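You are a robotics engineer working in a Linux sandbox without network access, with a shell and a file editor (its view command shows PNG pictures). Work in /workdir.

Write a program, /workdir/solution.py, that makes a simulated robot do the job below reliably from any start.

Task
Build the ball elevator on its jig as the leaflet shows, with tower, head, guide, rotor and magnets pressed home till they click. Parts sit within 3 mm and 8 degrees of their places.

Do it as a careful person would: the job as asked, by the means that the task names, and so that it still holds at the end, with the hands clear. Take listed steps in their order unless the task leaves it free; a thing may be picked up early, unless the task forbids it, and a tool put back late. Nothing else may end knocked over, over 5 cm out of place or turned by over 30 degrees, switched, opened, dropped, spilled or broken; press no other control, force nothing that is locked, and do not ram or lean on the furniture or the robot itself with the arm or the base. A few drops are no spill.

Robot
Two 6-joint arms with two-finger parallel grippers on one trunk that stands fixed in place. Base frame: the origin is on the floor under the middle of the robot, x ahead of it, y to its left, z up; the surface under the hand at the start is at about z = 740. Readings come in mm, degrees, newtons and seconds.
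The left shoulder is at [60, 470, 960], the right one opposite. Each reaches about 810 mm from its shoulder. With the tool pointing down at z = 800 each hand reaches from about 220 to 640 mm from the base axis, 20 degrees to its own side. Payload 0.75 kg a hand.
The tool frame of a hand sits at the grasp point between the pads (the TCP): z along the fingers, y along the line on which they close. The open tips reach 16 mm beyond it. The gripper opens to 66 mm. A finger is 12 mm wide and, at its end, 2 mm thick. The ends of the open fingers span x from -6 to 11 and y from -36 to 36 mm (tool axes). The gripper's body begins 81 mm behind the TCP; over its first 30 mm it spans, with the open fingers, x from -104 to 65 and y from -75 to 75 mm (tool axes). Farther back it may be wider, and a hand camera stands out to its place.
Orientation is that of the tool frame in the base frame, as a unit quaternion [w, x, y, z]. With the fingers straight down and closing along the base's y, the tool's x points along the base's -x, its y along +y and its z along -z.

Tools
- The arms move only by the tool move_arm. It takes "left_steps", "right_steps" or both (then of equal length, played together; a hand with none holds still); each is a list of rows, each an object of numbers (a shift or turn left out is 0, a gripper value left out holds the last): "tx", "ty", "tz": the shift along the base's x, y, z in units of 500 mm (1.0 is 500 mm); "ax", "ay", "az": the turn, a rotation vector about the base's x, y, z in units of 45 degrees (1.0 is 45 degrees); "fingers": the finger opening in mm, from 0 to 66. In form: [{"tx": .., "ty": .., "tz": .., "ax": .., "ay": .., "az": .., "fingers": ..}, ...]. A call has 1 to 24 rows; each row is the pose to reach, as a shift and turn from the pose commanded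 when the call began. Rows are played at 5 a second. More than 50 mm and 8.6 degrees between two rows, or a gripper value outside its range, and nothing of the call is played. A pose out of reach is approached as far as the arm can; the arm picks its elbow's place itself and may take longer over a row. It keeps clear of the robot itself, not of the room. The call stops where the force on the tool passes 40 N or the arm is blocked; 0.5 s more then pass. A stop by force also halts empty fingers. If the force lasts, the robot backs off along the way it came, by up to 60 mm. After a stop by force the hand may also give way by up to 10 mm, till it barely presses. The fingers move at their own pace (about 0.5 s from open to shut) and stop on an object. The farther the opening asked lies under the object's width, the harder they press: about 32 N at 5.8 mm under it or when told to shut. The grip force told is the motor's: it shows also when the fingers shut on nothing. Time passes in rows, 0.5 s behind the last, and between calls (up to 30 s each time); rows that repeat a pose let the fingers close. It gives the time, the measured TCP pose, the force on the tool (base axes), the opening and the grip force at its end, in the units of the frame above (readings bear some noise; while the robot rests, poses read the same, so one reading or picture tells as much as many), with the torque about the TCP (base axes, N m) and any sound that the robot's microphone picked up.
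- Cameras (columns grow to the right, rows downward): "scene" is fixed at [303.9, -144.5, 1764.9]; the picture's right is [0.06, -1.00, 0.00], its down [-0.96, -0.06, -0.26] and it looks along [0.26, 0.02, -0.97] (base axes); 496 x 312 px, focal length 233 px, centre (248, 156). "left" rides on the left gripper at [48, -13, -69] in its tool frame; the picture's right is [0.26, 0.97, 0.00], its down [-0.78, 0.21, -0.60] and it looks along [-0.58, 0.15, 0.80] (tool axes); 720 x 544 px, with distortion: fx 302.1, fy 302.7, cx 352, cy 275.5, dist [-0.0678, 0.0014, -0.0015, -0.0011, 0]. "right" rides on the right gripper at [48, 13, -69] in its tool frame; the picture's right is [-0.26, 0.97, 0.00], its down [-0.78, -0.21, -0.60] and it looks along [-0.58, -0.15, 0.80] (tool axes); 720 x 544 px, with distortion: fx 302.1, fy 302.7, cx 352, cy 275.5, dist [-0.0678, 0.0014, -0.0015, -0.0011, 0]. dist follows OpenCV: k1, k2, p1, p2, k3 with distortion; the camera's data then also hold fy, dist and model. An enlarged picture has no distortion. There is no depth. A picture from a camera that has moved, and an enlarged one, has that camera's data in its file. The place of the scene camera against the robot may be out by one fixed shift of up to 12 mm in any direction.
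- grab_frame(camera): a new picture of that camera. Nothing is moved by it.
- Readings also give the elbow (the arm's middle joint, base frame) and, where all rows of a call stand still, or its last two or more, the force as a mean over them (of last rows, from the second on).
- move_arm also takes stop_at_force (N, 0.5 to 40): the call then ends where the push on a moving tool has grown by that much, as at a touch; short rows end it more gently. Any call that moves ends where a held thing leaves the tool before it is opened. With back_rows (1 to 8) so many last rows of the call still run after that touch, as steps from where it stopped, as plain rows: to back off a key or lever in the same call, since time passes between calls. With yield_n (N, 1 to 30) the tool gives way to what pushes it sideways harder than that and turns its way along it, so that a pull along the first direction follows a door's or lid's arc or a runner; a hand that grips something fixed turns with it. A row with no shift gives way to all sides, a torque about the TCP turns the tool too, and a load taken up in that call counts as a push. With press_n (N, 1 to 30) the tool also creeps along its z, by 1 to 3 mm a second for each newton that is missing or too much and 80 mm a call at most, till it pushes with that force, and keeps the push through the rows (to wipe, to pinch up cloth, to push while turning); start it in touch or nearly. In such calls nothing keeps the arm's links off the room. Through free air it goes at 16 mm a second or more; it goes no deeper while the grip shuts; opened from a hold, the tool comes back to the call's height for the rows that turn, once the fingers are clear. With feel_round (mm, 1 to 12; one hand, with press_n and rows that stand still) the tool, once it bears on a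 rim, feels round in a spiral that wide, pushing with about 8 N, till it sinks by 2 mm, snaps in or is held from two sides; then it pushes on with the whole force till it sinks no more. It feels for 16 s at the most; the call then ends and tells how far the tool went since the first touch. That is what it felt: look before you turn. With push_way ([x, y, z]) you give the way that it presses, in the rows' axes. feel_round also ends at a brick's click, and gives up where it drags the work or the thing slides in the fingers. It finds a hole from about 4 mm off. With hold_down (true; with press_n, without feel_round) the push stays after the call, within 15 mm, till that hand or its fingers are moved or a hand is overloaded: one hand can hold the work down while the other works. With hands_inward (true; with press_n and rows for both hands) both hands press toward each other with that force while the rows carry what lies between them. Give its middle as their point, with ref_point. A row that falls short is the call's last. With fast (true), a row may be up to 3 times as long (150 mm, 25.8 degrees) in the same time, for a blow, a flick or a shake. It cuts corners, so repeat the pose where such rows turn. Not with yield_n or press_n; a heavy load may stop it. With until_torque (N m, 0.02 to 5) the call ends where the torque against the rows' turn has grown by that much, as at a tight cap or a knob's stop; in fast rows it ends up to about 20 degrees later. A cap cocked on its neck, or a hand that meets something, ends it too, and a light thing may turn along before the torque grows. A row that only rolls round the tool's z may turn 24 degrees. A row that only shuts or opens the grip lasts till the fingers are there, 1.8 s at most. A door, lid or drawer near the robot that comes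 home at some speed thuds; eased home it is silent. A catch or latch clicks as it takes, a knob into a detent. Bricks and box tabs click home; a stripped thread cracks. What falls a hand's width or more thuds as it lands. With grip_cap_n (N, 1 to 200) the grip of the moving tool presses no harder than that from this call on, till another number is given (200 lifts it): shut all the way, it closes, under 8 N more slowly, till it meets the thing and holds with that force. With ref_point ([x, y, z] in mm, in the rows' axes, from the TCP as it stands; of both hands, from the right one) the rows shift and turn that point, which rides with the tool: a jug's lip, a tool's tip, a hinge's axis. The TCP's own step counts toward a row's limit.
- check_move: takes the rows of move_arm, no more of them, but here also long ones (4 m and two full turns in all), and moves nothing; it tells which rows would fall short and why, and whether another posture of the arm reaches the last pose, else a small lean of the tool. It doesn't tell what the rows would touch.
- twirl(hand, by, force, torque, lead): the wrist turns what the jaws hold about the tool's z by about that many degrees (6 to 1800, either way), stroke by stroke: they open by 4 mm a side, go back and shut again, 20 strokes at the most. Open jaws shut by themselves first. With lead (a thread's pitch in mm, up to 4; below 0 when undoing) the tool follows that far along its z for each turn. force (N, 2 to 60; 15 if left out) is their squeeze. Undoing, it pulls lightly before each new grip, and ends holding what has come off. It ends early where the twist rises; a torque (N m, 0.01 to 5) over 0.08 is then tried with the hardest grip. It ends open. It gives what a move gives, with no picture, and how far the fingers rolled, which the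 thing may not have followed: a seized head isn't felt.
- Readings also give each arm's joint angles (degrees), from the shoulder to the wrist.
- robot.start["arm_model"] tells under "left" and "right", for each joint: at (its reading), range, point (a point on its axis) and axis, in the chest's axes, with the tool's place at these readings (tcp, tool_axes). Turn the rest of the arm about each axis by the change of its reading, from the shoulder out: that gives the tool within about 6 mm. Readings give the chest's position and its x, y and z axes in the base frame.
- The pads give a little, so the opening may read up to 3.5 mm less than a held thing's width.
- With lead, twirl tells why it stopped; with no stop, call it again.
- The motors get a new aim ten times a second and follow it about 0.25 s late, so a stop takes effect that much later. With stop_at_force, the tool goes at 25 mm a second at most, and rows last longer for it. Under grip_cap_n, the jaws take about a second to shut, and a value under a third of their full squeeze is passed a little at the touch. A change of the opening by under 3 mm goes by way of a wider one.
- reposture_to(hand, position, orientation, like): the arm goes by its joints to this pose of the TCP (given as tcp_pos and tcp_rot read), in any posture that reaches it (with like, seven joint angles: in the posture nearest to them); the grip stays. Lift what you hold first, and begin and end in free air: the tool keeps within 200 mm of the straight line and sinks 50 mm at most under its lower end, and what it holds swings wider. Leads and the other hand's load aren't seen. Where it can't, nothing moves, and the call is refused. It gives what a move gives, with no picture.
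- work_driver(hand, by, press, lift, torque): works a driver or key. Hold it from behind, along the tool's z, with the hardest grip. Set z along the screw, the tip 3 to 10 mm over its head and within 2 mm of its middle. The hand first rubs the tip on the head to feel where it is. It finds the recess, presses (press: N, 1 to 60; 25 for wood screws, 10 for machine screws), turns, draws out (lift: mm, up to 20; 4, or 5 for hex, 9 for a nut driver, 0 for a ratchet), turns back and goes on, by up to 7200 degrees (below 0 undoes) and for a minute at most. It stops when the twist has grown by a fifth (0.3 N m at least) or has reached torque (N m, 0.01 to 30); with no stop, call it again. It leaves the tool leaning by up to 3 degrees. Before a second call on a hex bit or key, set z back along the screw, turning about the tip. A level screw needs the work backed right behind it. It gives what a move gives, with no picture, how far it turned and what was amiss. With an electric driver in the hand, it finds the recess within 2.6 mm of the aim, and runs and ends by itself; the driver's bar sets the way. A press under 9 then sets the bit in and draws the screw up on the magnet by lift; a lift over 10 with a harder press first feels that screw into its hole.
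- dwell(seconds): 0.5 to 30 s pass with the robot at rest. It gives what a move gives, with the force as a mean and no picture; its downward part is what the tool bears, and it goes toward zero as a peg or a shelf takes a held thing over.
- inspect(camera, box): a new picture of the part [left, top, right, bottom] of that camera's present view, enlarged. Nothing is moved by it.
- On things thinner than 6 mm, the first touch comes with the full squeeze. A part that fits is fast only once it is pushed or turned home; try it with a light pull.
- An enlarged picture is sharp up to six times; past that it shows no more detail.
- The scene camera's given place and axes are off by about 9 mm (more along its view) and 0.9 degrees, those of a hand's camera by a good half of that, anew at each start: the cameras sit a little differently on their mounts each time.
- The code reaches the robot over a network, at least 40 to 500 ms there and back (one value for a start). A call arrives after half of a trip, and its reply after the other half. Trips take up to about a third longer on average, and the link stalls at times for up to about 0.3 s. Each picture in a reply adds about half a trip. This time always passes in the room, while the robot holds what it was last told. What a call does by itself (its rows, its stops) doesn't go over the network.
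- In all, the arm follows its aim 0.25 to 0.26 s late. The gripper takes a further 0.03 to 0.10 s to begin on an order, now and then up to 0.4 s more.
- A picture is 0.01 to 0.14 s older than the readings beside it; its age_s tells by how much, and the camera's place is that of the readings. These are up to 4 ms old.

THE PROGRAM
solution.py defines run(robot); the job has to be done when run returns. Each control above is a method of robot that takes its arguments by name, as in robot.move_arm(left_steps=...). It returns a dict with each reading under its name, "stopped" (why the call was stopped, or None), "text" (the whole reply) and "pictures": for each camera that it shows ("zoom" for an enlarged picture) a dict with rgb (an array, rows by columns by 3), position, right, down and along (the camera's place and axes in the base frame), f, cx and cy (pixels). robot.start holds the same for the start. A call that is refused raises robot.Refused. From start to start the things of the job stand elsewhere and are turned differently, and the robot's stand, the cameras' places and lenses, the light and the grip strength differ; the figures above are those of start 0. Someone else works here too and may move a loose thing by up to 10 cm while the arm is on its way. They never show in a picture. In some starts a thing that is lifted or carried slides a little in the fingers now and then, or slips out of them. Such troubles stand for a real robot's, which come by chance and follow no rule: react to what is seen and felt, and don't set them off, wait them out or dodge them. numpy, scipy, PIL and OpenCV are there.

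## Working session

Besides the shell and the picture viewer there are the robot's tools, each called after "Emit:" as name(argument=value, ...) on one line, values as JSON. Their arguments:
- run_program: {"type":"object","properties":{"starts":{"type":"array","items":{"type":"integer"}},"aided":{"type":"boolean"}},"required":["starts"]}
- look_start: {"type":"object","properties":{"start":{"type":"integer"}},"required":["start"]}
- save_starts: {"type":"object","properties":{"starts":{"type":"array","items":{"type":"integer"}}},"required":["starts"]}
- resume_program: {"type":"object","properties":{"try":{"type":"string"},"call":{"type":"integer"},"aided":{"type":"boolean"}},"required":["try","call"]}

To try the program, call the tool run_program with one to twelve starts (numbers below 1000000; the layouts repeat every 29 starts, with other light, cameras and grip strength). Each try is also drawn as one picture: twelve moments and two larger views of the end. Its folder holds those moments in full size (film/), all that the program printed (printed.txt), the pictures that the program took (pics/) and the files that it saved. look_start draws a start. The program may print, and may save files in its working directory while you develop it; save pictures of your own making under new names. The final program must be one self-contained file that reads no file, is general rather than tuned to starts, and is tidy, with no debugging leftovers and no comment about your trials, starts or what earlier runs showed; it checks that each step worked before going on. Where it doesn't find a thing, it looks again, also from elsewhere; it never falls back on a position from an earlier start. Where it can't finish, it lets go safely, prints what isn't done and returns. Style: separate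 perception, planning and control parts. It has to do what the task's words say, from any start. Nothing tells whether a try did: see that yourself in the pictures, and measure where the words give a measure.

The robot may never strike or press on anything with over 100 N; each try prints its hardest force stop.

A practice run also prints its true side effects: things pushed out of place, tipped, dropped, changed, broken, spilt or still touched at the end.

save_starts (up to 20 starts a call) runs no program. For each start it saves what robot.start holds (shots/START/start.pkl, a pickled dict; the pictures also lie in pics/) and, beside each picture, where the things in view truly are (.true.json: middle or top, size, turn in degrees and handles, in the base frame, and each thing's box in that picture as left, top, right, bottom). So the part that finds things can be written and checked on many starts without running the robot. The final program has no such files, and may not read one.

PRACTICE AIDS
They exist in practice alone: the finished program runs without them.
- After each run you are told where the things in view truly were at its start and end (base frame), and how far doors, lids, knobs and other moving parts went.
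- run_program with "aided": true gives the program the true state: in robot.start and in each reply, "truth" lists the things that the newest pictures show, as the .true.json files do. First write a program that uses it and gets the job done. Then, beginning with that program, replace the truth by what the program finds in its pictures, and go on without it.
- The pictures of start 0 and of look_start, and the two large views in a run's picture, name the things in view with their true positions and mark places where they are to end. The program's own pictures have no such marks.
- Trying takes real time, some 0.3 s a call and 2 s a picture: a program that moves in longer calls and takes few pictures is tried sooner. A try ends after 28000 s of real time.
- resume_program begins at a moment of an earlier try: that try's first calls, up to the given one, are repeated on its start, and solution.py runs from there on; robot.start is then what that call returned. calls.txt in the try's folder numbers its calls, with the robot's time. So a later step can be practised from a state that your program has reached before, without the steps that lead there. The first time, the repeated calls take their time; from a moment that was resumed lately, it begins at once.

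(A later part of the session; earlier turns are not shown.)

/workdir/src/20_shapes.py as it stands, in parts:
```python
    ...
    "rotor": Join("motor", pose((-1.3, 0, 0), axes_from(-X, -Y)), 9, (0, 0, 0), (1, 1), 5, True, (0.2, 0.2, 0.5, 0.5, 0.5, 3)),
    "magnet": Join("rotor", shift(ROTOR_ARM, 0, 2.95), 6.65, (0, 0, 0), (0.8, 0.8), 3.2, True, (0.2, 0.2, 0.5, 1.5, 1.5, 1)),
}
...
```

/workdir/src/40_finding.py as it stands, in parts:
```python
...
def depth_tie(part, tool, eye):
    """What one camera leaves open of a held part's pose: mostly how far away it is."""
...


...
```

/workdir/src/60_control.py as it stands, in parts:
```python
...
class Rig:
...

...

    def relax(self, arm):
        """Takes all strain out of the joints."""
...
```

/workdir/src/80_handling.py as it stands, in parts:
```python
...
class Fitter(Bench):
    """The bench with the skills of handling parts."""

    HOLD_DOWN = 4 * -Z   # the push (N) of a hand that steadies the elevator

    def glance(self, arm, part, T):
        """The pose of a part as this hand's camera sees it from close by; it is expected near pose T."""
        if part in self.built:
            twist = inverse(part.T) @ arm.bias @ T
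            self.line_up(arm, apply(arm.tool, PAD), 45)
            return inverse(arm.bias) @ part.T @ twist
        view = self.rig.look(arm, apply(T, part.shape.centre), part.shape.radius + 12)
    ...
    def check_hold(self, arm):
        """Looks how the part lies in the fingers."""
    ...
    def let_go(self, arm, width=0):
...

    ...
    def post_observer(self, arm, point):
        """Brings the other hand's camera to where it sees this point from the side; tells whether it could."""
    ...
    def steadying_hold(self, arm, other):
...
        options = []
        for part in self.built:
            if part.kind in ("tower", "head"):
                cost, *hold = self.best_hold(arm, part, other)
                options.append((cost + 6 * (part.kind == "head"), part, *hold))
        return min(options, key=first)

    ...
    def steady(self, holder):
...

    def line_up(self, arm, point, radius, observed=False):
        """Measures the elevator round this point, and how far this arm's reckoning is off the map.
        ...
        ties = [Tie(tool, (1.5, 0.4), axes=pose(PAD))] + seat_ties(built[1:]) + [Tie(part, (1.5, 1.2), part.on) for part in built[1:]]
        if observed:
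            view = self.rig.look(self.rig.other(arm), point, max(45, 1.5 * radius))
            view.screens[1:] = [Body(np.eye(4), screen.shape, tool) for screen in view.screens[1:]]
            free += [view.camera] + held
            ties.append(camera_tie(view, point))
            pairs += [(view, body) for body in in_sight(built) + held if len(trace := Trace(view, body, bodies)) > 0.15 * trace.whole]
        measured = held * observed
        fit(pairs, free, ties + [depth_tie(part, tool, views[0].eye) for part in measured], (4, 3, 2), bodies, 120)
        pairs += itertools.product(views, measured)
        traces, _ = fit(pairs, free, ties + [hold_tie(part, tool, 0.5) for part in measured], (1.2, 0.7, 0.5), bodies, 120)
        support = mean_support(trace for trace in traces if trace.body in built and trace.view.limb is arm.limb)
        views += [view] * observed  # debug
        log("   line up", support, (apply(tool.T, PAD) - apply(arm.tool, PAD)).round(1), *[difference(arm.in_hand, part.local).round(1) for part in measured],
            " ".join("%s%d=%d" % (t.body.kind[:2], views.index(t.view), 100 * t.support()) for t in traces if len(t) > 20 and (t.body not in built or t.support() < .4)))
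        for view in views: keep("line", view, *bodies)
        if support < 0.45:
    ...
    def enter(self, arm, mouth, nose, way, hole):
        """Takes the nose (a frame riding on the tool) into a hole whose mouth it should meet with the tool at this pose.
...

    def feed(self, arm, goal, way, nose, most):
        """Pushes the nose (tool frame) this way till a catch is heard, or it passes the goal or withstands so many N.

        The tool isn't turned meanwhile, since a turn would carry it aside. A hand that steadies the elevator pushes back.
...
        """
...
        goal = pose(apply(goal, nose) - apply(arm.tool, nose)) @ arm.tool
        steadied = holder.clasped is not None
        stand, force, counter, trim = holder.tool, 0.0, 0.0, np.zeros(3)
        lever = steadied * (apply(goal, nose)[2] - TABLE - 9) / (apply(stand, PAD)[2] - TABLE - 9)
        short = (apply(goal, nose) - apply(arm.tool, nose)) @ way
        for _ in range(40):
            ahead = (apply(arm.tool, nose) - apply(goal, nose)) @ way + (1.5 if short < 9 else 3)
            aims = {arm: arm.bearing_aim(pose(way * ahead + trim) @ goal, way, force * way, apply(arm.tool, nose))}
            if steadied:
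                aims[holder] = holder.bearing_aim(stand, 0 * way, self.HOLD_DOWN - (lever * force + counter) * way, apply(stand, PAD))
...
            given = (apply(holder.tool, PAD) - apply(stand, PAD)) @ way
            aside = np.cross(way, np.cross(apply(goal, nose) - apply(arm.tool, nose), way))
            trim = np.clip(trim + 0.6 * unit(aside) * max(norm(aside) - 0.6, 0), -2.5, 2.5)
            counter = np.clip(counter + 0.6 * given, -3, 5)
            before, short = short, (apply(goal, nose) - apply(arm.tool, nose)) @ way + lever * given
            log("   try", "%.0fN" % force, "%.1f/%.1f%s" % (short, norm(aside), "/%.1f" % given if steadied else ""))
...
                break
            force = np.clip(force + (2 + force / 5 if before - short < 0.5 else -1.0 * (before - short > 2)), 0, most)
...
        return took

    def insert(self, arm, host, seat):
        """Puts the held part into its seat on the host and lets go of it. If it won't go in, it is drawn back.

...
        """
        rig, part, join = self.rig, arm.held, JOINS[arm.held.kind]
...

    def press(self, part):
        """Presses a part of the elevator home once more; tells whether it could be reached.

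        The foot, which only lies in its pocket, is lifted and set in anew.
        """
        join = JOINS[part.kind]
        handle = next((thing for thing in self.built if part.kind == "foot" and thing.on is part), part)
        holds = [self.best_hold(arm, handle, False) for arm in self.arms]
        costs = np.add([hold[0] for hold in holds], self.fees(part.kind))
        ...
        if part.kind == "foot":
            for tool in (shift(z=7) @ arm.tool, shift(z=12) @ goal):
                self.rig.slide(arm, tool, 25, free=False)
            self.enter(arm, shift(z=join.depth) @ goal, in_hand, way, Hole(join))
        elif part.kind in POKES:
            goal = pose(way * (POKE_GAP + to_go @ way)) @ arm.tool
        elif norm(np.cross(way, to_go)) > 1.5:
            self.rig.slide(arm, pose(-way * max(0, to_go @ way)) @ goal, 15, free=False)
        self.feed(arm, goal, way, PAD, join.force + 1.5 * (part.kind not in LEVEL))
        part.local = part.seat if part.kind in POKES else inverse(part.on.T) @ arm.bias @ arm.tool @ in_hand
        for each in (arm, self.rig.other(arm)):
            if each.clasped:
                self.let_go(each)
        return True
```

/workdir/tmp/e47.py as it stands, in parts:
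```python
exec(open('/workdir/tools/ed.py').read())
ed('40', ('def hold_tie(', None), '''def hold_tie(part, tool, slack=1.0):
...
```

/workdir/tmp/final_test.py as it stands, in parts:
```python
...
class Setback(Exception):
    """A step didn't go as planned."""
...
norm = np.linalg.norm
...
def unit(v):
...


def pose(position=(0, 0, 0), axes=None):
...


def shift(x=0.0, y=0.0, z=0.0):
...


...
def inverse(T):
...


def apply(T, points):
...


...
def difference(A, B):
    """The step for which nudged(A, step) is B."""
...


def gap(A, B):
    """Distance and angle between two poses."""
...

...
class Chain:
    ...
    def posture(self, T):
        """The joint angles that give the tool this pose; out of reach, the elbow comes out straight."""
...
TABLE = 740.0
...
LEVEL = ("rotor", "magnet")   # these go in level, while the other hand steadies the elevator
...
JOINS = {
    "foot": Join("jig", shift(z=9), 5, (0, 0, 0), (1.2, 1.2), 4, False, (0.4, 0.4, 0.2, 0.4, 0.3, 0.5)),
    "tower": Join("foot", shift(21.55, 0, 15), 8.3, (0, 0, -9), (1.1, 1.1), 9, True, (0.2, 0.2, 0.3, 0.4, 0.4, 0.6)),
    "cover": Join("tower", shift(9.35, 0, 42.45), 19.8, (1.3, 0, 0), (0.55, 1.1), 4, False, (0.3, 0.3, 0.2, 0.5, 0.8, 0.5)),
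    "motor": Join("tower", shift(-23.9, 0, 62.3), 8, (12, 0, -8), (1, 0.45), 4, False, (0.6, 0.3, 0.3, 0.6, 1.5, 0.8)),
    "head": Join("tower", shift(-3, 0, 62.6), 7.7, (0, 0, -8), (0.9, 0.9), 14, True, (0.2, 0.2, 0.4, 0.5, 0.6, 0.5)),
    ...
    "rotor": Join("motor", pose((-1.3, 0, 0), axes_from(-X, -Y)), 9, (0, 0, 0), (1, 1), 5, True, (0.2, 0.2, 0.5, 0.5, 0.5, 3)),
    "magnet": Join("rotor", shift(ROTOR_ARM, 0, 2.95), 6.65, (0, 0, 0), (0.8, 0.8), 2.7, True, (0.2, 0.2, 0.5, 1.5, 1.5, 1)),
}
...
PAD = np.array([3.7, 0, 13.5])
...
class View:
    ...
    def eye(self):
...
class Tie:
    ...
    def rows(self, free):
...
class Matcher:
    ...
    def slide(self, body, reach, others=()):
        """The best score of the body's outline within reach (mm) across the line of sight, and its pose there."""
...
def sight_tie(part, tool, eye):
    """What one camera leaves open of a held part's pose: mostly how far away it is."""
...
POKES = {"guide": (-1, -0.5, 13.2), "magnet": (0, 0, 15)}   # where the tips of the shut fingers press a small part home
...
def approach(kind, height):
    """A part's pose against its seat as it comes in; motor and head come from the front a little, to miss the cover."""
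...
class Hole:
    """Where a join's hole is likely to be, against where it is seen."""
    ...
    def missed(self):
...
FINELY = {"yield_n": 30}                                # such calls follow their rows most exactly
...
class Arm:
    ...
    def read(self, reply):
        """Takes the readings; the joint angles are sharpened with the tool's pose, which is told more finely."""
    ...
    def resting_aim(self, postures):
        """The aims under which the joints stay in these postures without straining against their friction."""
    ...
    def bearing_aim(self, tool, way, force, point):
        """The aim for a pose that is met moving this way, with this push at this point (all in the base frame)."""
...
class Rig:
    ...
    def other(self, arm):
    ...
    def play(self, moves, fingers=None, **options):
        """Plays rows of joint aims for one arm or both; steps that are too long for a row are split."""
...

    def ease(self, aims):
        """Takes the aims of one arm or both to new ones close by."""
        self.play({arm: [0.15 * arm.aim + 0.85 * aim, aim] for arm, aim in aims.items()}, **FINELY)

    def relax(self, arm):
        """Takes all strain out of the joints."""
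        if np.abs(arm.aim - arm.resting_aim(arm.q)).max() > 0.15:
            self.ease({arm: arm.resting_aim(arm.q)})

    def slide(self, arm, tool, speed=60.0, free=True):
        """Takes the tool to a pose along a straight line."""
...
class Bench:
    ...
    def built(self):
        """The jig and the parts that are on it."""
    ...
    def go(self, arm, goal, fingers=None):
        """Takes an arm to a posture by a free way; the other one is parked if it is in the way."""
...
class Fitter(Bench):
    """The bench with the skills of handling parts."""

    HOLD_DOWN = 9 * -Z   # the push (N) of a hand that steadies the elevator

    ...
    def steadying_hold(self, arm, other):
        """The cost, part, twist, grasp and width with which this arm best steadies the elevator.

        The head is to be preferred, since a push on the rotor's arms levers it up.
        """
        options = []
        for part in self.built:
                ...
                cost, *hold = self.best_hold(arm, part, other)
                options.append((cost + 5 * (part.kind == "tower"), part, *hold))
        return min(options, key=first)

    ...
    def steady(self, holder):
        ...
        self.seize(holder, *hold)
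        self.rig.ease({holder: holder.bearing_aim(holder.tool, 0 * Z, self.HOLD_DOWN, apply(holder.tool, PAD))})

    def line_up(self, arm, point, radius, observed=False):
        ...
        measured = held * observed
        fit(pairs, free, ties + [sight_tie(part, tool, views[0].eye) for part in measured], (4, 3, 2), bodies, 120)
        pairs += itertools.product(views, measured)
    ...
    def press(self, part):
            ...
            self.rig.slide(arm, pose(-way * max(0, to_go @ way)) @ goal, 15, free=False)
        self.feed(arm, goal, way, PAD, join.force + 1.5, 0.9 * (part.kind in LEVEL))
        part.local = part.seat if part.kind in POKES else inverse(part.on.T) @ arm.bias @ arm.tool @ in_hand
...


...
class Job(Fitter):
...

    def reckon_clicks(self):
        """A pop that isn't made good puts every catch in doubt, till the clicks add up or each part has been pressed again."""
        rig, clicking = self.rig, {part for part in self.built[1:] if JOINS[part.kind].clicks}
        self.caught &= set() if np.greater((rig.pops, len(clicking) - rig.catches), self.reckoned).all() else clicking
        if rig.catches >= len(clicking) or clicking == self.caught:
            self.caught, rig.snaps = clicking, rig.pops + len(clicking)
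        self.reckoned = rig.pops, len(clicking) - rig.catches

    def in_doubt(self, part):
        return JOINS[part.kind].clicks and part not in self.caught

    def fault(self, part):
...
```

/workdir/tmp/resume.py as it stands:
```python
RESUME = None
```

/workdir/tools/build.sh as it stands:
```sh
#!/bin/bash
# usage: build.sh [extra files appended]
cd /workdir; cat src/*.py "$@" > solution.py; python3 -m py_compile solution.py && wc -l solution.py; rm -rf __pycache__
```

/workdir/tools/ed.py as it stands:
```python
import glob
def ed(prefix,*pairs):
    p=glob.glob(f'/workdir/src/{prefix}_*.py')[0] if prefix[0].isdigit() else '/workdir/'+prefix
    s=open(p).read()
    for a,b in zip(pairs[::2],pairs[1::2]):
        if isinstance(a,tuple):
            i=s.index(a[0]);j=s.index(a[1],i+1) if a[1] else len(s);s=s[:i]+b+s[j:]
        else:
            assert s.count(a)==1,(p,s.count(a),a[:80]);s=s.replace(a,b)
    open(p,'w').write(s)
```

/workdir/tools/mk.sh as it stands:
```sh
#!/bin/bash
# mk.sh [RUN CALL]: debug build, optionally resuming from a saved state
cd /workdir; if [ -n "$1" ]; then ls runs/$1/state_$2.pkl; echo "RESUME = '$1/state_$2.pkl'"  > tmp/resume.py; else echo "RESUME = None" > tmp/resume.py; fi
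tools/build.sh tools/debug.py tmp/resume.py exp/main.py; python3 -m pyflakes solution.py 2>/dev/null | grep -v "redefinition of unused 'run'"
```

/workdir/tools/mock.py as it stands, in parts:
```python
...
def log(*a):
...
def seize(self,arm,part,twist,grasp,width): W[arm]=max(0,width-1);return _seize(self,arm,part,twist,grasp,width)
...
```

```bash
cd /workdir && diff -rq src tmp/src_046; cat > tmp/e48.py <<'E'
exec(open('/workdir/tools/ed.py').read())
ed('60', ('    def ease(', '    def relax('), '''    def ease(self, aims, rows=1):
        """Takes the aims of one arm or both to new ones close by, and stays there for so many rows."""
        self.play({arm: [0.15 * arm.aim + 0.85 * aim] + [aim] * rows for arm, aim in aims.items()}, **FINELY)

''')
ed('20', '(0.8, 0.8), 2.7, True', '(0.8, 0.8), 3.2, True')
ed('80', 'HOLD_DOWN = 9 * -Z', 'HOLD_DOWN = 4 * -Z',
'''        """The cost, part, twist, grasp and width with which this arm best steadies the elevator.

        The head is to be preferred, since a push on the rotor's arms levers it up.
        """
''', '''        """The cost, part, twist, grasp and width with which this arm best steadies the elevator: by the tower if it can."""
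''',
'cost + 5 * (part.kind == "tower")', 'cost + 6 * (part.kind == "head")',
'''        self.rig.ease({holder: holder.bearing_aim(holder.tool, 0 * Z, self.HOLD_DOWN, apply(holder.tool, PAD))})
''', '',
'[sight_tie(part, tool, views[0].eye)', '[depth_tie(part, tool, views[0].eye)',
('    def feed(', '    def press('), '''    def feed(self, arm, goal, way, nose, most):
        """Pushes the nose (tool frame) this way till a catch is heard, or it passes the goal or withstands so many N.

        The tool isn't turned meanwhile, since a turn would carry it aside. A hand that steadies the elevator pushes back.
        Tells whether a catch took under the push.
        """
        rig, holder, snaps, pops = self.rig, self.rig.other(arm), self.rig.snaps, self.rig.pops
        goal = pose(apply(goal, nose) - apply(arm.tool, nose)) @ arm.tool
        steadied = holder.clasped is not None
        stand, force, counter, trim = holder.tool, 0.0, 0.0, np.zeros(3)
        lever = steadied * (apply(goal, nose)[2] - TABLE - 9) / (apply(stand, PAD)[2] - TABLE - 9)
        short = (apply(goal, nose) - apply(arm.tool, nose)) @ way
        for _ in range(40):
            ahead = (apply(arm.tool, nose) - apply(goal, nose)) @ way + (1.5 if short < 9 else 3)
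            aims = {arm: arm.bearing_aim(pose(way * ahead + trim) @ goal, way, force * way, apply(arm.tool, nose))}
            if steadied:
                aims[holder] = holder.bearing_aim(stand, 0 * way, self.HOLD_DOWN - (lever * force + counter) * way, apply(stand, PAD))
            rig.ease(aims, 1 + steadied)
            given = (apply(holder.tool, PAD) - apply(stand, PAD)) @ way
            aside = np.cross(way, np.cross(apply(goal, nose) - apply(arm.tool, nose), way))
            trim = np.clip(trim + 0.6 * unit(aside) * max(norm(aside) - 0.6, 0), -2.5, 2.5)
            counter = np.clip(counter + 0.6 * given, -3, 5)
            before, short = short, (apply(goal, nose) - apply(arm.tool, nose)) @ way + lever * given
            log("   try", "%.0fN" % force, "%.1f/%.1f%s" % (short, norm(aside), "/%.1f" % given if steadied else ""))
            if rig.sounds > snaps + pops or short < -4 or norm(aside) > 4 or force >= most and before - short < 0.3:
                break
            force = np.clip(force + (2 + force / 5 if before - short < 0.5 else -1.0 * (before - short > 2)), 0, most)
        took = rig.snaps > snaps
        aims = {each: each.resting_aim(each.q) for each in aims}
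        if steadied and short < -1.5 and not took:
            aims[arm] = arm.bearing_aim(pose((short + 0.7) * way) @ arm.tool, -way, 0 * way, apply(arm.tool, nose))
        rig.ease(aims, 6 if rig.pops > pops else 1)
        return took

    def insert(self, arm, host, seat):
        """Puts the held part into its seat on the host and lets go of it. If it won't go in, it is drawn back.

        A magnet is only let go once it has clicked, since it would drop out of its ring.
        """
        rig, part, join = self.rig, arm.held, JOINS[arm.held.kind]
        hole, inside, magnet = Hole(join), join.depth - 1.3, part.kind == "magnet"
        pushes, clicked = 0, False

        def tool_at(height):
            return inverse(arm.bias) @ host.T @ seat @ approach(part.kind, height) @ inverse(arm.in_hand)

        def height():
            return apply(inverse(host.T @ seat) @ arm.bias @ arm.tool @ arm.in_hand, join.nose)[2] - join.nose[2]

        def measure(observed, hold=True):
            if hold:
                self.check_hold(arm)
            self.line_up(arm, apply(arm.tool @ arm.in_hand, join.nose), 0.6 * part.shape.radius + 16, observed)

        def stays():
            near = height() < min(4, join.depth - 2) and gap(arm.tool @ arm.in_hand, tool_at(0) @ arm.in_hand)[0] < 8
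            return near and (clicked or not magnet)

        arm.bias = np.eye(4)
        self.go(arm, arm.limb.posture(tool_at(35)))
        try:
            measure(False)
            rig.slide(arm, tool_at(join.depth + 8))
            observed = self.post_observer(arm, apply(host.T @ seat @ shift(z=join.depth + 4), join.nose))
            measure(observed)
            if part.kind in LEVEL:
                self.steady(rig.other(arm))
                measure(observed := False, not magnet)
            for _ in range(8):
                sounds, catches, clicked = rig.sounds, rig.catches, False
                if height() > inside:
                    way = unit((tool_at(join.depth) - tool_at(join.depth + 2))[:3, 3])
                    self.enter(arm, tool_at(join.depth), arm.in_hand @ pose(join.nose), way, hole)
                if height() < inside and rig.sounds == sounds:
                    lead = apply(arm.in_hand, 13 * Z if magnet else join.nose)
                    clicked = self.feed(arm, tool_at(0), -(tool_at(0) @ arm.in_hand)[:3, 2], lead, join.force * (1 if magnet else 1.3 ** pushes))
                clicked = rig.catches > catches or clicked and magnet
                if height() < inside and not (clicked and stays()):
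                    measure(observed, not magnet)
                log("FED", part.kind, difference(host.T @ seat @ pose(join.nose), arm.bias @ arm.tool @ arm.in_hand @ pose(join.nose)).round(1), rig.snaps, rig.pops)
                if stays() and (clicked or height() < 1.5 and (pushes == 2 or not join.clicks)):
                    return
                if -3 < height() < (2.5 if part.kind in LEVEL else inside) and pushes < 2 - magnet:
                    pushes += 1
                    continue
                if height() > inside - 2:
                    hole.missed()
                rig.slide(arm, pose((tool_at(join.depth + 5) - tool_at(height()))[:3, 3]) @ arm.tool, free=False)
                measure(observed)
                if gap(arm.tool, tool_at(0))[1] > 15:
                    raise Setback("the %s has turned in the fingers" % part.kind)
                rig.slide(arm, tool_at(join.depth + 5))
                pushes = 0
            raise Setback("the %s didn't go in" % part.kind)
        finally:
            if stays():
                part.local, part.seat, part.on = seat if clicked else inverse(host.T) @ arm.bias @ arm.tool @ arm.in_hand, seat, host
                self.let_go(arm)
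            else:
                for out in (join.depth + 2, 35):
                    if height() < out:
                        rig.slide(arm, pose((tool_at(out) - tool_at(height()))[:3, 3]) @ arm.tool, free=False)
            if rig.other(arm).clasped:
                self.let_go(rig.other(arm))

''',
'join.force + 1.5, 0.9 * (part.kind in LEVEL))', 'join.force + 1.5 * (part.kind not in LEVEL))')
ed('90', ('    def reckon_clicks(', '    def in_doubt('), '''    def reckon_clicks(self):
        """A pop that isn't made good puts the catches that bear a load in doubt, till the clicks add up or each is pressed again."""
        rig, clicking = self.rig, {part for part in self.built[1:] if JOINS[part.kind].clicks}
        self.caught &= clicking
        if np.greater((rig.pops, len(clicking) - rig.catches), self.reckoned).all():
            self.caught = {part for part in self.caught if part.kind in POKES}
        if rig.catches >= len(clicking) or clicking == self.caught:
            self.caught, rig.snaps = clicking, rig.pops + len(clicking)
        self.reckoned = rig.pops, len(clicking) - rig.catches

''')
E
python3 tmp/e48.py && export OMP_NUM_THREADS=1 && tools/mk.sh && (timeout 300 python3 tools/mock.py 045_start4 414 | grep -v audit | cut -c1-120 | tail -22); python3 tools/final.py tmp/final_test.py; grep -n "def steady" -A8 tmp/src_045/80_handling.py | head -40
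```

```text
Files src/40_finding.py and tmp/src_046/40_finding.py differ
3233 solution.py
unused local calibrate {'support'}
unused: {'run'} set()
3136 lines; longest 145
150:    def steadying_hold(self, arm, other):
151-        """The cost, part, twist, grasp and width with which this arm best steadies the elevator."""
152-        options = []
153-        for part in self.built:
154-            if part.kind in ("tower", "head"):
155-                cost, *hold = self.best_hold(arm, part, other)
156-                options.append((cost + 3 * (part.kind == "head"), part, *hold))
157-        return min(options, key=first)
158-
--
163:    def steady(self, holder):
164-        cost, *hold = self.steadying_hold(holder, True)
165-        log("STEADY", hold[0].kind, cost, hold[2][:3, 2], apply(hold[2], PAD))
166-        if np.isinf(cost):
167-            raise Setback("the elevator can't be held")
168-        self.seize(holder, *hold)
169-        self.rig.relax(holder)
170-
171-    def line_up(self, arm, point, radius, observed=False):
```

```bash
cd /workdir && python3 - <<'E'
exec(open('/workdir/tools/ed.py').read())
ed('80','seat if clicked else inverse','seat if magnet else inverse','''        self.seize(holder, *hold)
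''','''        self.seize(holder, *hold)
        self.rig.relax(holder)
''')
E
export OMP_NUM_THREADS=1; tools/mk.sh; ls runs/046_start15 | grep state_ | tr '\n' ' '; timeout 60 python3 tools/mock.py 046_start15 602 > tmp/mock.txt 2>&1; grep -v audit tmp/mock.txt | cut -c1-120 | head -20
```

```text
3234 solution.py
state_0.pkl state_178.pkl state_265.pkl state_312.pkl state_368.pkl state_439.pkl state_491.pkl state_536.pkl state_602.pkl state_670.pkl state_736.pkl state_805.pkl 0 PICK magnet left [-0.64  0.   -0.77] [0. 1. 0.] 10
11 STEADY tower 1.41 [-0.87  0.   -0.5 ] [ 0.  0. 36.]
24 FED magnet [-0.  -0.   1.2 -0.   0.   0. ] 5 0
30 PICK magnet left [-0.17  0.   -0.98] [0. 1. 0.] 10
41 STEADY tower 1.41 [-0.87  0.   -0.5 ] [ 0.  0. 36.]
54 FED magnet [-0.  -0.   1.2 -0.   0.   0. ] 6 0
60 PICK magnet left [-0.17  0.   -0.98] [0. 1. 0.] 10
71 STEADY tower 1.41 [-0.87  0.   -0.5 ] [ 0.  0. 36.]
84 FED magnet [-0.  -0.   1.2 -0.   0.   0. ] 7 0
[]
```

Emit:
run_program(starts=[33,35,38,39,40,29,34,36,37,41,43,46])

```text
start 33: the program ran to its end; ended at 2332 s after 1508 calls; force stops 0; side effects: tall tower is still touched; tall lever is still touched; tall magnet1 is still touched; picture: runs/047_start33/film.png
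truly, at the start (base frame, mm): elevator jig middle [329.0, -53.0, 747.0], turned 108.0 degrees; elevator foot middle [584.0, -60.0, 747.0], turned -107.0 degrees; motor cover middle [393.0, -463.0, 745.0], turned 67.0 degrees; gear motor middle [474.0, -272.0, 752.0], turned -29.0 degrees; elevator tower middle [493.0, -113.0, 776.0], turned 130.0 degrees; chute head middle [572.0, -168.0, 772.0], turned 28.0 degrees; curved ball guide middle [613.0, 312.0, 753.0], turned 114.0 degrees; three-armed rotor middle [392.0, 245.0, 755.0], turned -157.0 degrees; rod magnet middle [589.0, 136.0, 747.0], turned 30.0 degrees; rod magnet middle [436.0, 53.0, 747.0], turned 139.0 degrees; rod magnet middle [566.0, 70.0, 747.0], turned 21.0 degrees; elevator parts tray middle [423.0, -277.0, 749.0], turned -88.0 degrees; rotor parts tray middle [390.0, 190.0, 746.0], turned -95.0 degrees
truly, at the end (base frame, mm): elevator jig middle [329.0, -53.0, 747.0], turned 108.0 degrees; elevator foot middle [328.0, -52.0, 756.0], turned 108.0 degrees; motor cover middle [317.0, -18.0, 823.0], turned 108.0 degrees; gear motor middle [325.0, -44.0, 826.0], turned -44.0 degrees; elevator tower middle [321.0, -32.0, 790.0], turned 108.0 degrees; chute head middle [322.0, -39.0, 851.0], turned 108.0 degrees; curved ball guide middle [325.0, -56.0, 885.0], turned 107.0 degrees; three-armed rotor middle [342.0, -64.0, 832.0], turned -164.0 degrees; rod magnet middle [293.0, -77.0, 850.0], turned -82.0 degrees; rod magnet middle [330.0, -66.0, 779.0], turned -163.0 degrees; rod magnet middle [371.0, -55.0, 849.0], turned -164.0 degrees; rotor parts tray middle [390.0, 190.0, 746.0], turned -95.0 degrees; elevator parts tray middle [424.0, -279.0, 749.0], turned -88.0 degrees
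Starting a step over: the magnet didn't go in
Starting a step over: the magnet didn't go in
['1 magnet not in'] 2 setbacks; cpu 232 MB 251 real 2901

start 35: the program ran to its end; ended at 2422 s after 1459 calls; force stops 0; side effects: none; picture: runs/047_start35/film.png
truly, at the start (base frame, mm): elevator jig middle [544.0, 32.0, 747.0], turned 2.0 degrees; elevator foot middle [461.0, -397.0, 747.0], turned 31.0 degrees; motor cover middle [445.0, -234.0, 749.0], turned 145.0 degrees; gear motor middle [478.0, -211.0, 752.0], turned -30.0 degrees; elevator tower middle [576.0, -102.0, 776.0], turned -111.0 degrees; chute head middle [351.0, -49.0, 772.0], turned 125.0 degrees; curved ball guide middle [308.0, 33.0, 753.0], turned -167.0 degrees; three-armed rotor middle [597.0, 365.0, 751.0], turned -92.0 degrees; rod magnet middle [417.0, 186.0, 751.0], turned -102.0 degrees; rod magnet middle [469.0, 234.0, 751.0], turned -107.0 degrees; rod magnet middle [535.0, 292.0, 751.0], turned -159.0 degrees; rotor parts tray middle [431.0, 251.0, 746.0], turned -93.0 degrees; elevator parts tray middle [427.0, -214.0, 749.0], turned -89.0 degrees
truly, at the end (base frame, mm): elevator jig middle [449.0, 43.0, 747.0], turned 80.0 degrees; elevator foot middle [449.0, 44.0, 756.0], turned 80.0 degrees; motor cover middle [455.0, 79.0, 823.0], turned 80.0 degrees; gear motor middle [451.0, 52.0, 826.0], turned -102.0 degrees; elevator tower middle [453.0, 65.0, 790.0], turned 80.0 degrees; chute head middle [450.0, 59.0, 851.0], turned 80.0 degrees; curved ball guide middle [444.0, 43.0, 885.0], turned 80.0 degrees; three-armed rotor middle [447.0, 29.0, 813.0], turned -96.0 degrees; rod magnet middle [407.0, 35.0, 849.0], turned -37.0 degrees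; rod magnet middle [487.0, 23.0, 849.0], turned -15.0 degrees; rod magnet middle [447.0, 31.0, 778.0], turned 168.0 degrees; rotor parts tray middle [431.0, 251.0, 746.0], turned -93.0 degrees; elevator parts tray middle [431.0, -213.0, 749.0], turned -89.0 degrees
Starting a step over: the magnet has turned in the fingers
Starting a step over: the magnet has turned in the fingers
[] 2 setbacks; cpu 225 MB 213 real 2796

start 38: the program ran to its end; ended at 2161 s after 1066 calls; force stops 0; side effects: tall magnet2 is still touched; picture: runs/047_start38/film.png
truly, at the start (base frame, mm): elevator jig middle [527.0, 19.0, 747.0], turned -164.0 degrees; elevator foot middle [589.0, -385.0, 747.0], turned 77.0 degrees; motor cover middle [546.0, -93.0, 745.0], turned -103.0 degrees; gear motor middle [487.0, -237.0, 752.0], turned -31.0 degrees; elevator tower middle [438.0, -379.0, 776.0], turned 63.0 degrees; chute head middle [364.0, -275.0, 776.0], turned 22.0 degrees; curved ball guide middle [677.0, 301.0, 753.0], turned 75.0 degrees; three-armed rotor middle [458.0, 263.0, 755.0], turned 83.0 degrees; rod magnet middle [411.0, 102.0, 745.0], turned 5.0 degrees; rod magnet middle [366.0, -8.0, 747.0], turned 116.0 degrees; rotor parts tray middle [435.0, 230.0, 746.0], turned -90.0 degrees; elevator parts tray middle [435.0, -240.0, 749.0], turned -90.0 degrees
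truly, at the end (base frame, mm): elevator jig middle [458.0, -14.0, 747.0], turned -89.0 degrees; elevator foot middle [458.0, -14.0, 756.0], turned -89.0 degrees; motor cover middle [458.0, -50.0, 823.0], turned -89.0 degrees; gear motor middle [458.0, -21.0, 826.0], turned 91.0 degrees; elevator tower middle [458.0, -35.0, 790.0], turned -89.0 degrees; chute head middle [459.0, -25.0, 852.0], turned -89.0 degrees; curved ball guide middle [462.0, -4.0, 884.0], turned -89.0 degrees; three-armed rotor middle [457.0, 1.0, 811.0], turned 84.0 degrees; rod magnet middle [550.0, 150.0, 747.0], turned 116.0 degrees; rod magnet middle [450.0, 92.0, 903.0], turned -173.0 degrees; rod magnet middle [366.0, -8.0, 747.0], turned 116.0 degrees; elevator parts tray middle [435.0, -240.0, 749.0], turned -90.0 degrees; rotor parts tray middle [435.0, 230.0, 746.0], turned -90.0 degrees; ball elevator leaflet middle [784.0, -32.0, 873.0], turned -99.0 degrees
Starting a step over: the magnet has turned in the fingers
Starting a step over: nowhere to take the magnet as it is held
Starting a step over: nowhere to take the magnet as it is held
Starting a step over: nowhere to take the magnet as it is held
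Starting a step over: nowhere to take the magnet as it is held
Starting a step over: nowhere to take the magnet as it is held
Starting a step over: nowhere to take the magnet as it is held
Starting a step over: nowhere to take the magnet as it is held
Starting a step over: nowhere to take the magnet as it is held
Starting a step over: nowhere to take the magnet as it is held
Starting a step over: nowhere to take the magnet as it is held
['3 magnet not in', 'the head is out of its seat'] 11 setbacks; cpu 170 MB 213 real 2490

start 39: the program ran to its end; ended at 1584 s after 998 calls; force stops 0; side effects: none; picture: runs/047_start39/film.png
truly, at the start (base frame, mm): elevator jig middle [468.0, -75.0, 747.0], turned -153.0 degrees; elevator foot middle [434.0, -292.0, 751.0], turned -57.0 degrees; motor cover middle [342.0, -405.0, 745.0], turned 84.0 degrees; gear motor middle [537.0, -287.0, 752.0], turned -31.0 degrees; elevator tower middle [610.0, -395.0, 776.0], turned -132.0 degrees; chute head middle [635.0, -72.0, 772.0], turned -31.0 degrees; curved ball guide middle [543.0, 396.0, 753.0], turned -84.0 degrees; three-armed rotor middle [474.0, 233.0, 755.0], turned -52.0 degrees; rod magnet middle [655.0, 242.0, 747.0], turned 136.0 degrees; rod magnet middle [669.0, 283.0, 747.0], turned -72.0 degrees; rod magnet middle [338.0, 169.0, 747.0], turned -141.0 degrees; elevator parts tray middle [485.0, -290.0, 749.0], turned -90.0 degrees; rotor parts tray middle [483.0, 170.0, 746.0], turned -93.0 degrees
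truly, at the end (base frame, mm): elevator jig middle [416.0, -63.0, 747.0], turned -93.0 degrees; elevator foot middle [415.0, -63.0, 756.0], turned -93.0 degrees; motor cover middle [413.0, -99.0, 823.0], turned -92.0 degrees; gear motor middle [415.0, -72.0, 826.0], turned 86.0 degrees; elevator tower middle [414.0, -85.0, 790.0], turned -92.0 degrees; chute head middle [416.0, -79.0, 851.0], turned -92.0 degrees; curved ball guide middle [420.0, -63.0, 886.0], turned -92.0 degrees; three-armed rotor middle [427.0, -49.0, 831.0], turned 177.0 degrees; rod magnet middle [416.0, -50.0, 778.0], turned 175.0 degrees; rod magnet middle [376.0, -46.0, 849.0], turned -4.0 degrees; rod magnet middle [457.0, -51.0, 849.0], turned 176.0 degrees; elevator parts tray middle [485.0, -290.0, 749.0], turned -90.0 degrees
[] 0 setbacks; cpu 145 MB 246 real 1774

start 40: the program ran to its end; ended at 2217 s after 1450 calls; force stops 0; side effects: tall magnet2 is still touched; picture: runs/047_start40/film.png
truly, at the start (base frame, mm): elevator jig middle [539.0, -13.0, 747.0], turned -78.0 degrees; elevator foot middle [371.0, -214.0, 751.0], turned -101.0 degrees; motor cover middle [487.0, -356.0, 747.0], turned 90.0 degrees; gear motor middle [487.0, -237.0, 752.0], turned -31.0 degrees; elevator tower middle [335.0, -94.0, 776.0], turned -106.0 degrees; chute head middle [328.0, -20.0, 772.0], turned 36.0 degrees; curved ball guide middle [397.0, 323.0, 754.0], turned 149.0 degrees; three-armed rotor middle [368.0, 221.0, 755.0], turned -51.0 degrees; rod magnet middle [459.0, 97.0, 747.0], turned -3.0 degrees; rod magnet middle [514.0, 126.0, 745.0], turned -3.0 degrees; rod magnet middle [575.0, 171.0, 747.0], turned 59.0 degrees; elevator parts tray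 middle [435.0, -240.0, 749.0], turned -90.0 degrees; rotor parts tray middle [432.0, 251.0, 746.0], turned -86.0 degrees
truly, at the end (base frame, mm): elevator jig middle [457.0, -35.0, 747.0], turned -85.0 degrees; elevator foot middle [457.0, -36.0, 756.0], turned -84.0 degrees; motor cover middle [460.0, -71.0, 823.0], turned -84.0 degrees; gear motor middle [457.0, -44.0, 826.0], turned 95.0 degrees; elevator tower middle [459.0, -57.0, 790.0], turned -84.0 degrees; chute head middle [460.0, -50.0, 851.0], turned -84.0 degrees; curved ball guide middle [461.0, -33.0, 885.0], turned -84.0 degrees; three-armed rotor middle [465.0, -19.0, 831.0], turned -173.0 degrees; rod magnet middle [459.0, 97.0, 747.0], turned -3.0 degrees; rod magnet middle [413.0, -10.0, 849.0], turned 8.0 degrees; rod magnet middle [455.0, -23.0, 778.0], turned -176.0 degrees; elevator parts tray middle [435.0, -240.0, 749.0], turned -90.0 degrees; rotor parts tray middle [433.0, 251.0, 746.0], turned -86.0 degrees; ball elevator leaflet middle [821.0, 85.0, 873.0], turned -84.0 degrees
Starting a step over: the magnet didn't go in
Starting a step over: the magnet didn't go in
Starting a step over: the magnet didn't go in
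Starting a step over: the magnet didn't go in
['2 magnet not in'] 4 setbacks; cpu 206 MB 214 real 2901

start 29: the program ran to its end; ended at 1540 s after 714 calls; force stops 0; side effects: none; picture: runs/047_start29/film.png
truly, at the start (base frame, mm): elevator jig middle [367.0, -129.0, 747.0], turned -178.0 degrees; elevator foot middle [606.0, -90.0, 747.0], turned 22.0 degrees; motor cover middle [577.0, -295.0, 745.0], turned 143.0 degrees; gear motor middle [487.0, -337.0, 752.0], turned -30.0 degrees; elevator tower middle [284.0, -400.0, 776.0], turned 149.0 degrees; chute head middle [281.0, -320.0, 772.0], turned -33.0 degrees; curved ball guide middle [601.0, -178.0, 753.0], turned -7.0 degrees; three-armed rotor middle [413.0, 140.0, 755.0], turned 66.0 degrees; rod magnet middle [458.0, 316.0, 747.0], turned -51.0 degrees; rod magnet middle [582.0, 15.0, 747.0], turned 10.0 degrees; rotor parts tray middle [433.0, 97.0, 746.0], turned -81.0 degrees; elevator parts tray middle [435.0, -340.0, 749.0], turned -90.0 degrees
truly, at the end (base frame, mm): elevator jig middle [356.0, -122.0, 747.0], turned 150.0 degrees; elevator foot middle [356.0, -122.0, 756.0], turned 150.0 degrees; motor cover middle [325.0, -104.0, 823.0], turned 151.0 degrees; gear motor middle [349.0, -118.0, 826.0], turned -153.0 degrees; elevator tower middle [338.0, -111.0, 790.0], turned 151.0 degrees; chute head middle [342.0, -116.0, 851.0], turned 150.0 degrees; three-armed rotor middle [413.0, 140.0, 755.0], turned 66.0 degrees; rod magnet middle [458.0, 316.0, 747.0], turned -51.0 degrees; rod magnet middle [582.0, 15.0, 747.0], turned 10.0 degrees; rod magnet middle [660.0, 130.0, 747.0], turned 33.0 degrees; elevator parts tray middle [435.0, -340.0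, 749.0], turned -90.0 degrees; rotor parts tray middle [433.0, 97.0, 746.0], turned -81.0 degrees; ball elevator leaflet middle [827.0, -137.0, 873.0], turned -74.0 degrees
Starting a step over: the guide can't be reached
Starting a step over: the guide can't be reached
Starting a step over: the guide can't be reached
Starting a step over: the guide can't be reached
Starting a step over: the guide can't be reached
Starting a step over: the guide can't be reached
Starting a step over: the guide can't be reached
Starting a step over: the guide can't be reached
Starting a step over: the guide can't be reached
Starting a step over: the guide can't be reached
Starting a step over: the guide can't be reached
['1 guide not in', '1 rotor not in', '3 magnet not in'] 11 setbacks; cpu 115 MB 226 real 1486

start 34: the program ran to its end; ended at 1817 s after 1049 calls; force stops 0; side effects: none; picture: runs/047_start34/film.png
truly, at the start (base frame, mm): elevator jig middle [460.0, 10.0, 747.0], turned -80.0 degrees; elevator foot middle [308.0, 32.0, 747.0], turned 117.0 degrees; motor cover middle [351.0, -56.0, 745.0], turned 175.0 degrees; gear motor middle [437.0, -237.0, 752.0], turned -30.0 degrees; elevator tower middle [232.0, -324.0, 776.0], turned -78.0 degrees; chute head middle [524.0, -263.0, 772.0], turned 40.0 degrees; curved ball guide middle [368.0, 367.0, 755.0], turned 26.0 degrees; three-armed rotor middle [328.0, 192.0, 755.0], turned -104.0 degrees; rod magnet middle [519.0, 500.0, 747.0], turned 29.0 degrees; rod magnet middle [591.0, 193.0, 747.0], turned 94.0 degrees; rod magnet middle [554.0, 422.0, 747.0], turned 113.0 degrees; rotor parts tray middle [351.0, 239.0, 746.0], turned -97.0 degrees; elevator parts tray middle [385.0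, -240.0, 749.0], turned -90.0 degrees; ball elevator leaflet middle [754.0, -60.0, 873.0], turned -94.0 degrees
truly, at the end (base frame, mm): elevator jig middle [460.0, 10.0, 747.0], turned -80.0 degrees; elevator foot middle [460.0, 10.0, 756.0], turned -80.0 degrees; motor cover middle [465.0, -26.0, 823.0], turned -80.0 degrees; elevator tower middle [463.0, -11.0, 790.0], turned -80.0 degrees; chute head middle [464.0, -5.0, 851.0], turned -80.0 degrees; curved ball guide middle [464.0, 12.0, 885.0], turned -79.0 degrees; three-armed rotor middle [467.0, 27.0, 831.0], turned -168.0 degrees; rod magnet middle [417.0, 18.0, 848.0], turned -171.0 degrees; rotor parts tray middle [352.0, 239.0, 746.0], turned -97.0 degrees; elevator parts tray middle [385.0, -240.0, 749.0], turned -90.0 degrees
Starting a step over: stopped in row 8 (left hand): the held thing left the tool; the commanded pose is now the measured one
[] 1 setbacks; cpu 161 MB 212 real 2101

start 36: the program ran to its end; ended at 1911 s after 1048 calls; force stops 0; side effects: tall guide is still touched; picture: runs/047_start36/film.png
truly, at the start (base frame, mm): elevator jig middle [602.0, -115.0, 747.0], turned -12.0 degrees; elevator foot middle [314.0, -89.0, 747.0], turned 24.0 degrees; motor cover middle [342.0, -321.0, 749.0], turned 61.0 degrees; gear motor middle [487.0, -337.0, 752.0], turned -30.0 degrees; elevator tower middle [423.0, -496.0, 776.0], turned -121.0 degrees; chute head middle [406.0, -263.0, 776.0], turned -131.0 degrees; curved ball guide middle [640.0, 173.0, 753.0], turned -148.0 degrees; three-armed rotor middle [408.0, 151.0, 755.0], turned 30.0 degrees; rod magnet middle [581.0, 56.0, 747.0], turned 71.0 degrees; rod magnet middle [566.0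, 381.0, 747.0], turned -40.0 degrees; rod magnet middle [284.0, 65.0, 747.0], turned 168.0 degrees; elevator parts tray middle [435.0, -340.0, 749.0], turned -90.0 degrees; rotor parts tray middle [435.0, 130.0, 746.0], turned -90.0 degrees
truly, at the end (base frame, mm): elevator jig middle [438.0, -105.0, 747.0], turned -81.0 degrees; elevator foot middle [438.0, -105.0, 756.0], turned -81.0 degrees; motor cover middle [444.0, -140.0, 823.0], turned -80.0 degrees; gear motor middle [439.0, -113.0, 826.0], turned -21.0 degrees; elevator tower middle [441.0, -126.0, 790.0], turned -80.0 degrees; chute head middle [442.0, -118.0, 851.0], turned -80.0 degrees; curved ball guide middle [442.0, -98.0, 922.0], turned -81.0 degrees; three-armed rotor middle [408.0, 151.0, 755.0], turned 30.0 degrees; rod magnet middle [581.0, 56.0, 747.0], turned 71.0 degrees; rod magnet middle [566.0, 381.0, 747.0], turned -40.0 degrees; rod magnet middle [284.0, 65.0, 747.0], turned 168.0 degrees; elevator parts tray middle [434.0, -340.0, 749.0], turned -90.0 degrees; rotor parts tray middle [435.0, 130.0, 746.0], turned -90.0 degrees; ball elevator leaflet middle [820.0, -159.0, 873.0], turned -85.0 degrees
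Starting a step over: the elevator isn't where it was
Starting a step over: the elevator isn't where it was
Starting a step over: the elevator isn't where it was
Starting a step over: the elevator isn't where it was
Starting a step over: the elevator isn't where it was
Starting a step over: the elevator isn't where it was
Starting a step over: the elevator isn't where it was
Starting a step over: the elevator isn't where it was
Starting a step over: the elevator isn't where it was
Starting a step over: the elevator isn't where it was
Starting a step over: the elevator isn't where it was
['1 guide not in', '1 rotor not in', '3 magnet not in'] 11 setbacks; cpu 154 MB 224 real 2092

start 37: the program ran to its end; ended at 2036 s after 1267 calls; force stops 0; side effects: none; picture: runs/047_start37/film.png
truly, at the start (base frame, mm): elevator jig middle [568.0, -97.0, 747.0], turned -5.0 degrees; elevator foot middle [584.0, -261.0, 747.0], turned 83.0 degrees; motor cover middle [525.0, -416.0, 743.0], turned -173.0 degrees; gear motor middle [487.0, -287.0, 752.0], turned -30.0 degrees; elevator tower middle [289.0, -141.0, 776.0], turned -122.0 degrees; chute head middle [384.0, -263.0, 776.0], turned 179.0 degrees; curved ball guide middle [364.0, -143.0, 753.0], turned 179.0 degrees; three-armed rotor middle [334.0, -19.0, 751.0], turned 161.0 degrees; rod magnet middle [424.0, 124.0, 751.0], turned -16.0 degrees; rod magnet middle [574.0, 27.0, 747.0], turned -120.0 degrees; rod magnet middle [352.0, 290.0, 751.0], turned -116.0 degrees; elevator parts tray middle [435.0, -290.0, 749.0], turned -90.0 degrees; rotor parts tray middle [389.0, 197.0, 746.0], turned -76.0 degrees
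truly, at the end (base frame, mm): elevator jig middle [462.0, -78.0, 747.0], turned -87.0 degrees; elevator foot middle [462.0, -78.0, 756.0], turned -87.0 degrees; motor cover middle [464.0, -114.0, 823.0], turned -88.0 degrees; elevator tower middle [463.0, -100.0, 790.0], turned -88.0 degrees; chute head middle [464.0, -93.0, 851.0], turned -88.0 degrees; curved ball guide middle [466.0, -76.0, 886.0], turned -89.0 degrees; three-armed rotor middle [452.0, -63.0, 831.0], turned 0.0 degrees; rod magnet middle [503.0, -62.0, 849.0], turned -4.0 degrees; rod magnet middle [421.0, -64.0, 848.0], turned 0.0 degrees; rod magnet middle [462.0, -66.0, 778.0], turned -8.0 degrees; elevator parts tray middle [428.0, -303.0, 749.0], turned -84.0 degrees; rotor parts tray middle [390.0, 197.0, 746.0], turned -76.0 degrees
Starting a step over: the magnet didn't go in
[] 1 setbacks; cpu 187 MB 223 real 2599

start 41: the program ran to its end; ended at 2376 s after 1343 calls; force stops 0; side effects: tall magnet3 is still touched; picture: runs/047_start41/film.png
truly, at the start (base frame, mm): elevator jig middle [610.0, -78.0, 747.0], turned -95.0 degrees; elevator foot middle [317.0, -112.0, 747.0], turned -52.0 degrees; motor cover middle [496.0, -346.0, 749.0], turned -25.0 degrees; gear motor middle [534.0, -295.0, 752.0], turned -23.0 degrees; elevator tower middle [449.0, -83.0, 776.0], turned 169.0 degrees; chute head middle [433.0, 40.0, 772.0], turned -166.0 degrees; curved ball guide middle [608.0, 319.0, 755.0], turned -89.0 degrees; three-armed rotor middle [432.0, 241.0, 755.0], turned -104.0 degrees; rod magnet middle [607.0, 185.0, 747.0], turned -145.0 degrees; rod magnet middle [444.0, 160.0, 751.0], turned 122.0 degrees; rod magnet middle [408.0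, 154.0, 751.0], turned 41.0 degrees; elevator parts tray middle [483.0, -304.0, 749.0], turned -83.0 degrees; rotor parts tray middle [467.0, 204.0, 746.0], turned -88.0 degrees
truly, at the end (base frame, mm): elevator jig middle [444.0, -75.0, 747.0], turned -85.0 degrees; elevator foot middle [445.0, -75.0, 756.0], turned -85.0 degrees; motor cover middle [448.0, -110.0, 823.0], turned -85.0 degrees; gear motor middle [446.0, -83.0, 826.0], turned 98.0 degrees; elevator tower middle [446.0, -96.0, 790.0], turned -85.0 degrees; chute head middle [447.0, -90.0, 851.0], turned -85.0 degrees; curved ball guide middle [449.0, -73.0, 886.0], turned -84.0 degrees; three-armed rotor middle [444.0, -60.0, 813.0], turned 95.0 degrees; rod magnet middle [403.0, -62.0, 849.0], turned 5.0 degrees; rod magnet middle [444.0, -62.0, 778.0], turned 6.0 degrees; rod magnet middle [484.0, -45.0, 850.0], turned -168.0 degrees; rotor parts tray middle [466.0, 204.0, 746.0], turned -88.0 degrees; elevator parts tray middle [483.0, -304.0, 749.0], turned -83.0 degrees; ball elevator leaflet middle [860.0, -117.0, 873.0], turned -75.0 degrees
Starting a step over: stopped in row 12 (left hand): the held thing left the tool; the commanded pose is now the measured one
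Starting a step over: the magnet didn't go in
Starting a step over: the magnet didn't go in
['1 magnet not in'] 3 setbacks; cpu 197 MB 226 real 2901

start 43: the program ran to its end; ended at 1281 s after 742 calls; force stops 0; side effects: none; picture: runs/047_start43/film.png
truly, at the start (base frame, mm): elevator jig middle [454.0, -145.0, 747.0], turned 9.0 degrees; elevator foot middle [370.0, -506.0, 747.0], turned 139.0 degrees; motor cover middle [638.0, -401.0, 745.0], turned -30.0 degrees; gear motor middle [487.0, -337.0, 752.0], turned -30.0 degrees; elevator tower middle [571.0, -165.0, 776.0], turned 83.0 degrees; chute head middle [613.0, 144.0, 772.0], turned -62.0 degrees; curved ball guide middle [423.0, 108.0, 753.0], turned 156.0 degrees; three-armed rotor middle [381.0, 220.0, 755.0], turned 118.0 degrees; rod magnet middle [583.0, 270.0, 747.0], turned -37.0 degrees; rod magnet middle [363.0, -58.0, 747.0], turned -8.0 degrees; rod magnet middle [332.0, -68.0, 747.0], turned -82.0 degrees; rotor parts tray middle [408.0, 179.0, 746.0], turned -75.0 degrees; elevator parts tray middle [435.0, -340.0, 749.0], turned -90.0 degrees
truly, at the end (base frame, mm): elevator jig middle [365.0, -155.0, 747.0], turned -12.0 degrees; elevator foot middle [365.0, -155.0, 756.0], turned -12.0 degrees; motor cover middle [400.0, -162.0, 823.0], turned -12.0 degrees; gear motor middle [374.0, -157.0, 826.0], turned 44.0 degrees; elevator tower middle [386.0, -159.0, 790.0], turned -12.0 degrees; chute head middle [380.0, -157.0, 851.0], turned -11.0 degrees; curved ball guide middle [423.0, 108.0, 753.0], turned 156.0 degrees; three-armed rotor middle [386.0, 375.0, 751.0], turned 150.0 degrees; rod magnet middle [583.0, 270.0, 747.0], turned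 -37.0 degrees; rod magnet middle [363.0, -58.0, 747.0], turned -8.0 degrees; rod magnet middle [332.0, -68.0, 747.0], turned -82.0 degrees; elevator parts tray middle [435.0, -340.0, 749.0], turned -90.0 degrees; rotor parts tray middle [408.0, 179.0, 746.0], turned -75.0 degrees; ball elevator leaflet middle [777.0, -97.0, 873.0], turned -96.0 degrees
Starting a step over: the guide can't be reached
Starting a step over: the guide can't be reached
Starting a step over: the guide can't be reached
Starting a step over: the guide can't be reached
Starting a step over: the guide can't be reached
Starting a step over: the guide can't be reached
Starting a step over: the guide can't be reached
Starting a step over: the guide can't be reached
Starting a step over: the guide can't be reached
Starting a step over: the guide can't be reached
Starting a step over: the guide can't be reached
['1 guide not in', '1 rotor not in', '3 magnet not in'] 11 setbacks; cpu 146 MB 226 real 1431

start 46: the program ran to its end; ended at 1479 s after 931 calls; force stops 0; side effects: none; picture: runs/047_start46/film.png
truly, at the start (base frame, mm): elevator jig middle [475.0, -5.0, 747.0], turned -90.0 degrees; elevator foot middle [397.0, -247.0, 751.0], turned 16.0 degrees; motor cover middle [308.0, -1.0, 745.0], turned -29.0 degrees; gear motor middle [477.0, -231.0, 752.0], turned -30.0 degrees; elevator tower middle [596.0, -356.0, 776.0], turned -55.0 degrees; chute head middle [584.0, 110.0, 772.0], turned -171.0 degrees; curved ball guide middle [290.0, 110.0, 753.0], turned 140.0 degrees; three-armed rotor middle [430.0, 345.0, 755.0], turned 3.0 degrees; rod magnet middle [575.0, 194.0, 747.0], turned 169.0 degrees; rod magnet middle [688.0, 290.0, 747.0], turned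 123.0 degrees; rod magnet middle [567.0, 41.0, 747.0], turned -83.0 degrees; elevator parts tray middle [425.0, -234.0, 749.0], turned -89.0 degrees; rotor parts tray middle [439.0, 312.0, 746.0], turned -92.0 degrees
truly, at the end (base frame, mm): elevator jig middle [475.0, -5.0, 747.0], turned -90.0 degrees; elevator foot middle [475.0, -5.0, 756.0], turned -90.0 degrees; motor cover middle [475.0, -41.0, 823.0], turned -90.0 degrees; gear motor middle [475.0, -14.0, 826.0], turned 89.0 degrees; elevator tower middle [475.0, -27.0, 790.0], turned -90.0 degrees; chute head middle [476.0, -19.0, 851.0], turned -90.0 degrees; curved ball guide middle [479.0, -1.0, 885.0], turned -90.0 degrees; three-armed rotor middle [464.0, 11.0, 830.0], turned -2.0 degrees; rod magnet middle [515.0, 12.0, 847.0], turned 172.0 degrees; rod magnet middle [474.0, 5.0, 777.0], turned 171.0 degrees; rod magnet middle [434.0, 10.0, 848.0], turned -14.0 degrees; rotor parts tray middle [439.0, 312.0, 746.0], turned -92.0 degrees; elevator parts tray middle [425.0, -234.0, 749.0], turned -89.0 degrees
Starting a step over: the motor didn't go in
[] 1 setbacks; cpu 147 MB 212 real 1757
```

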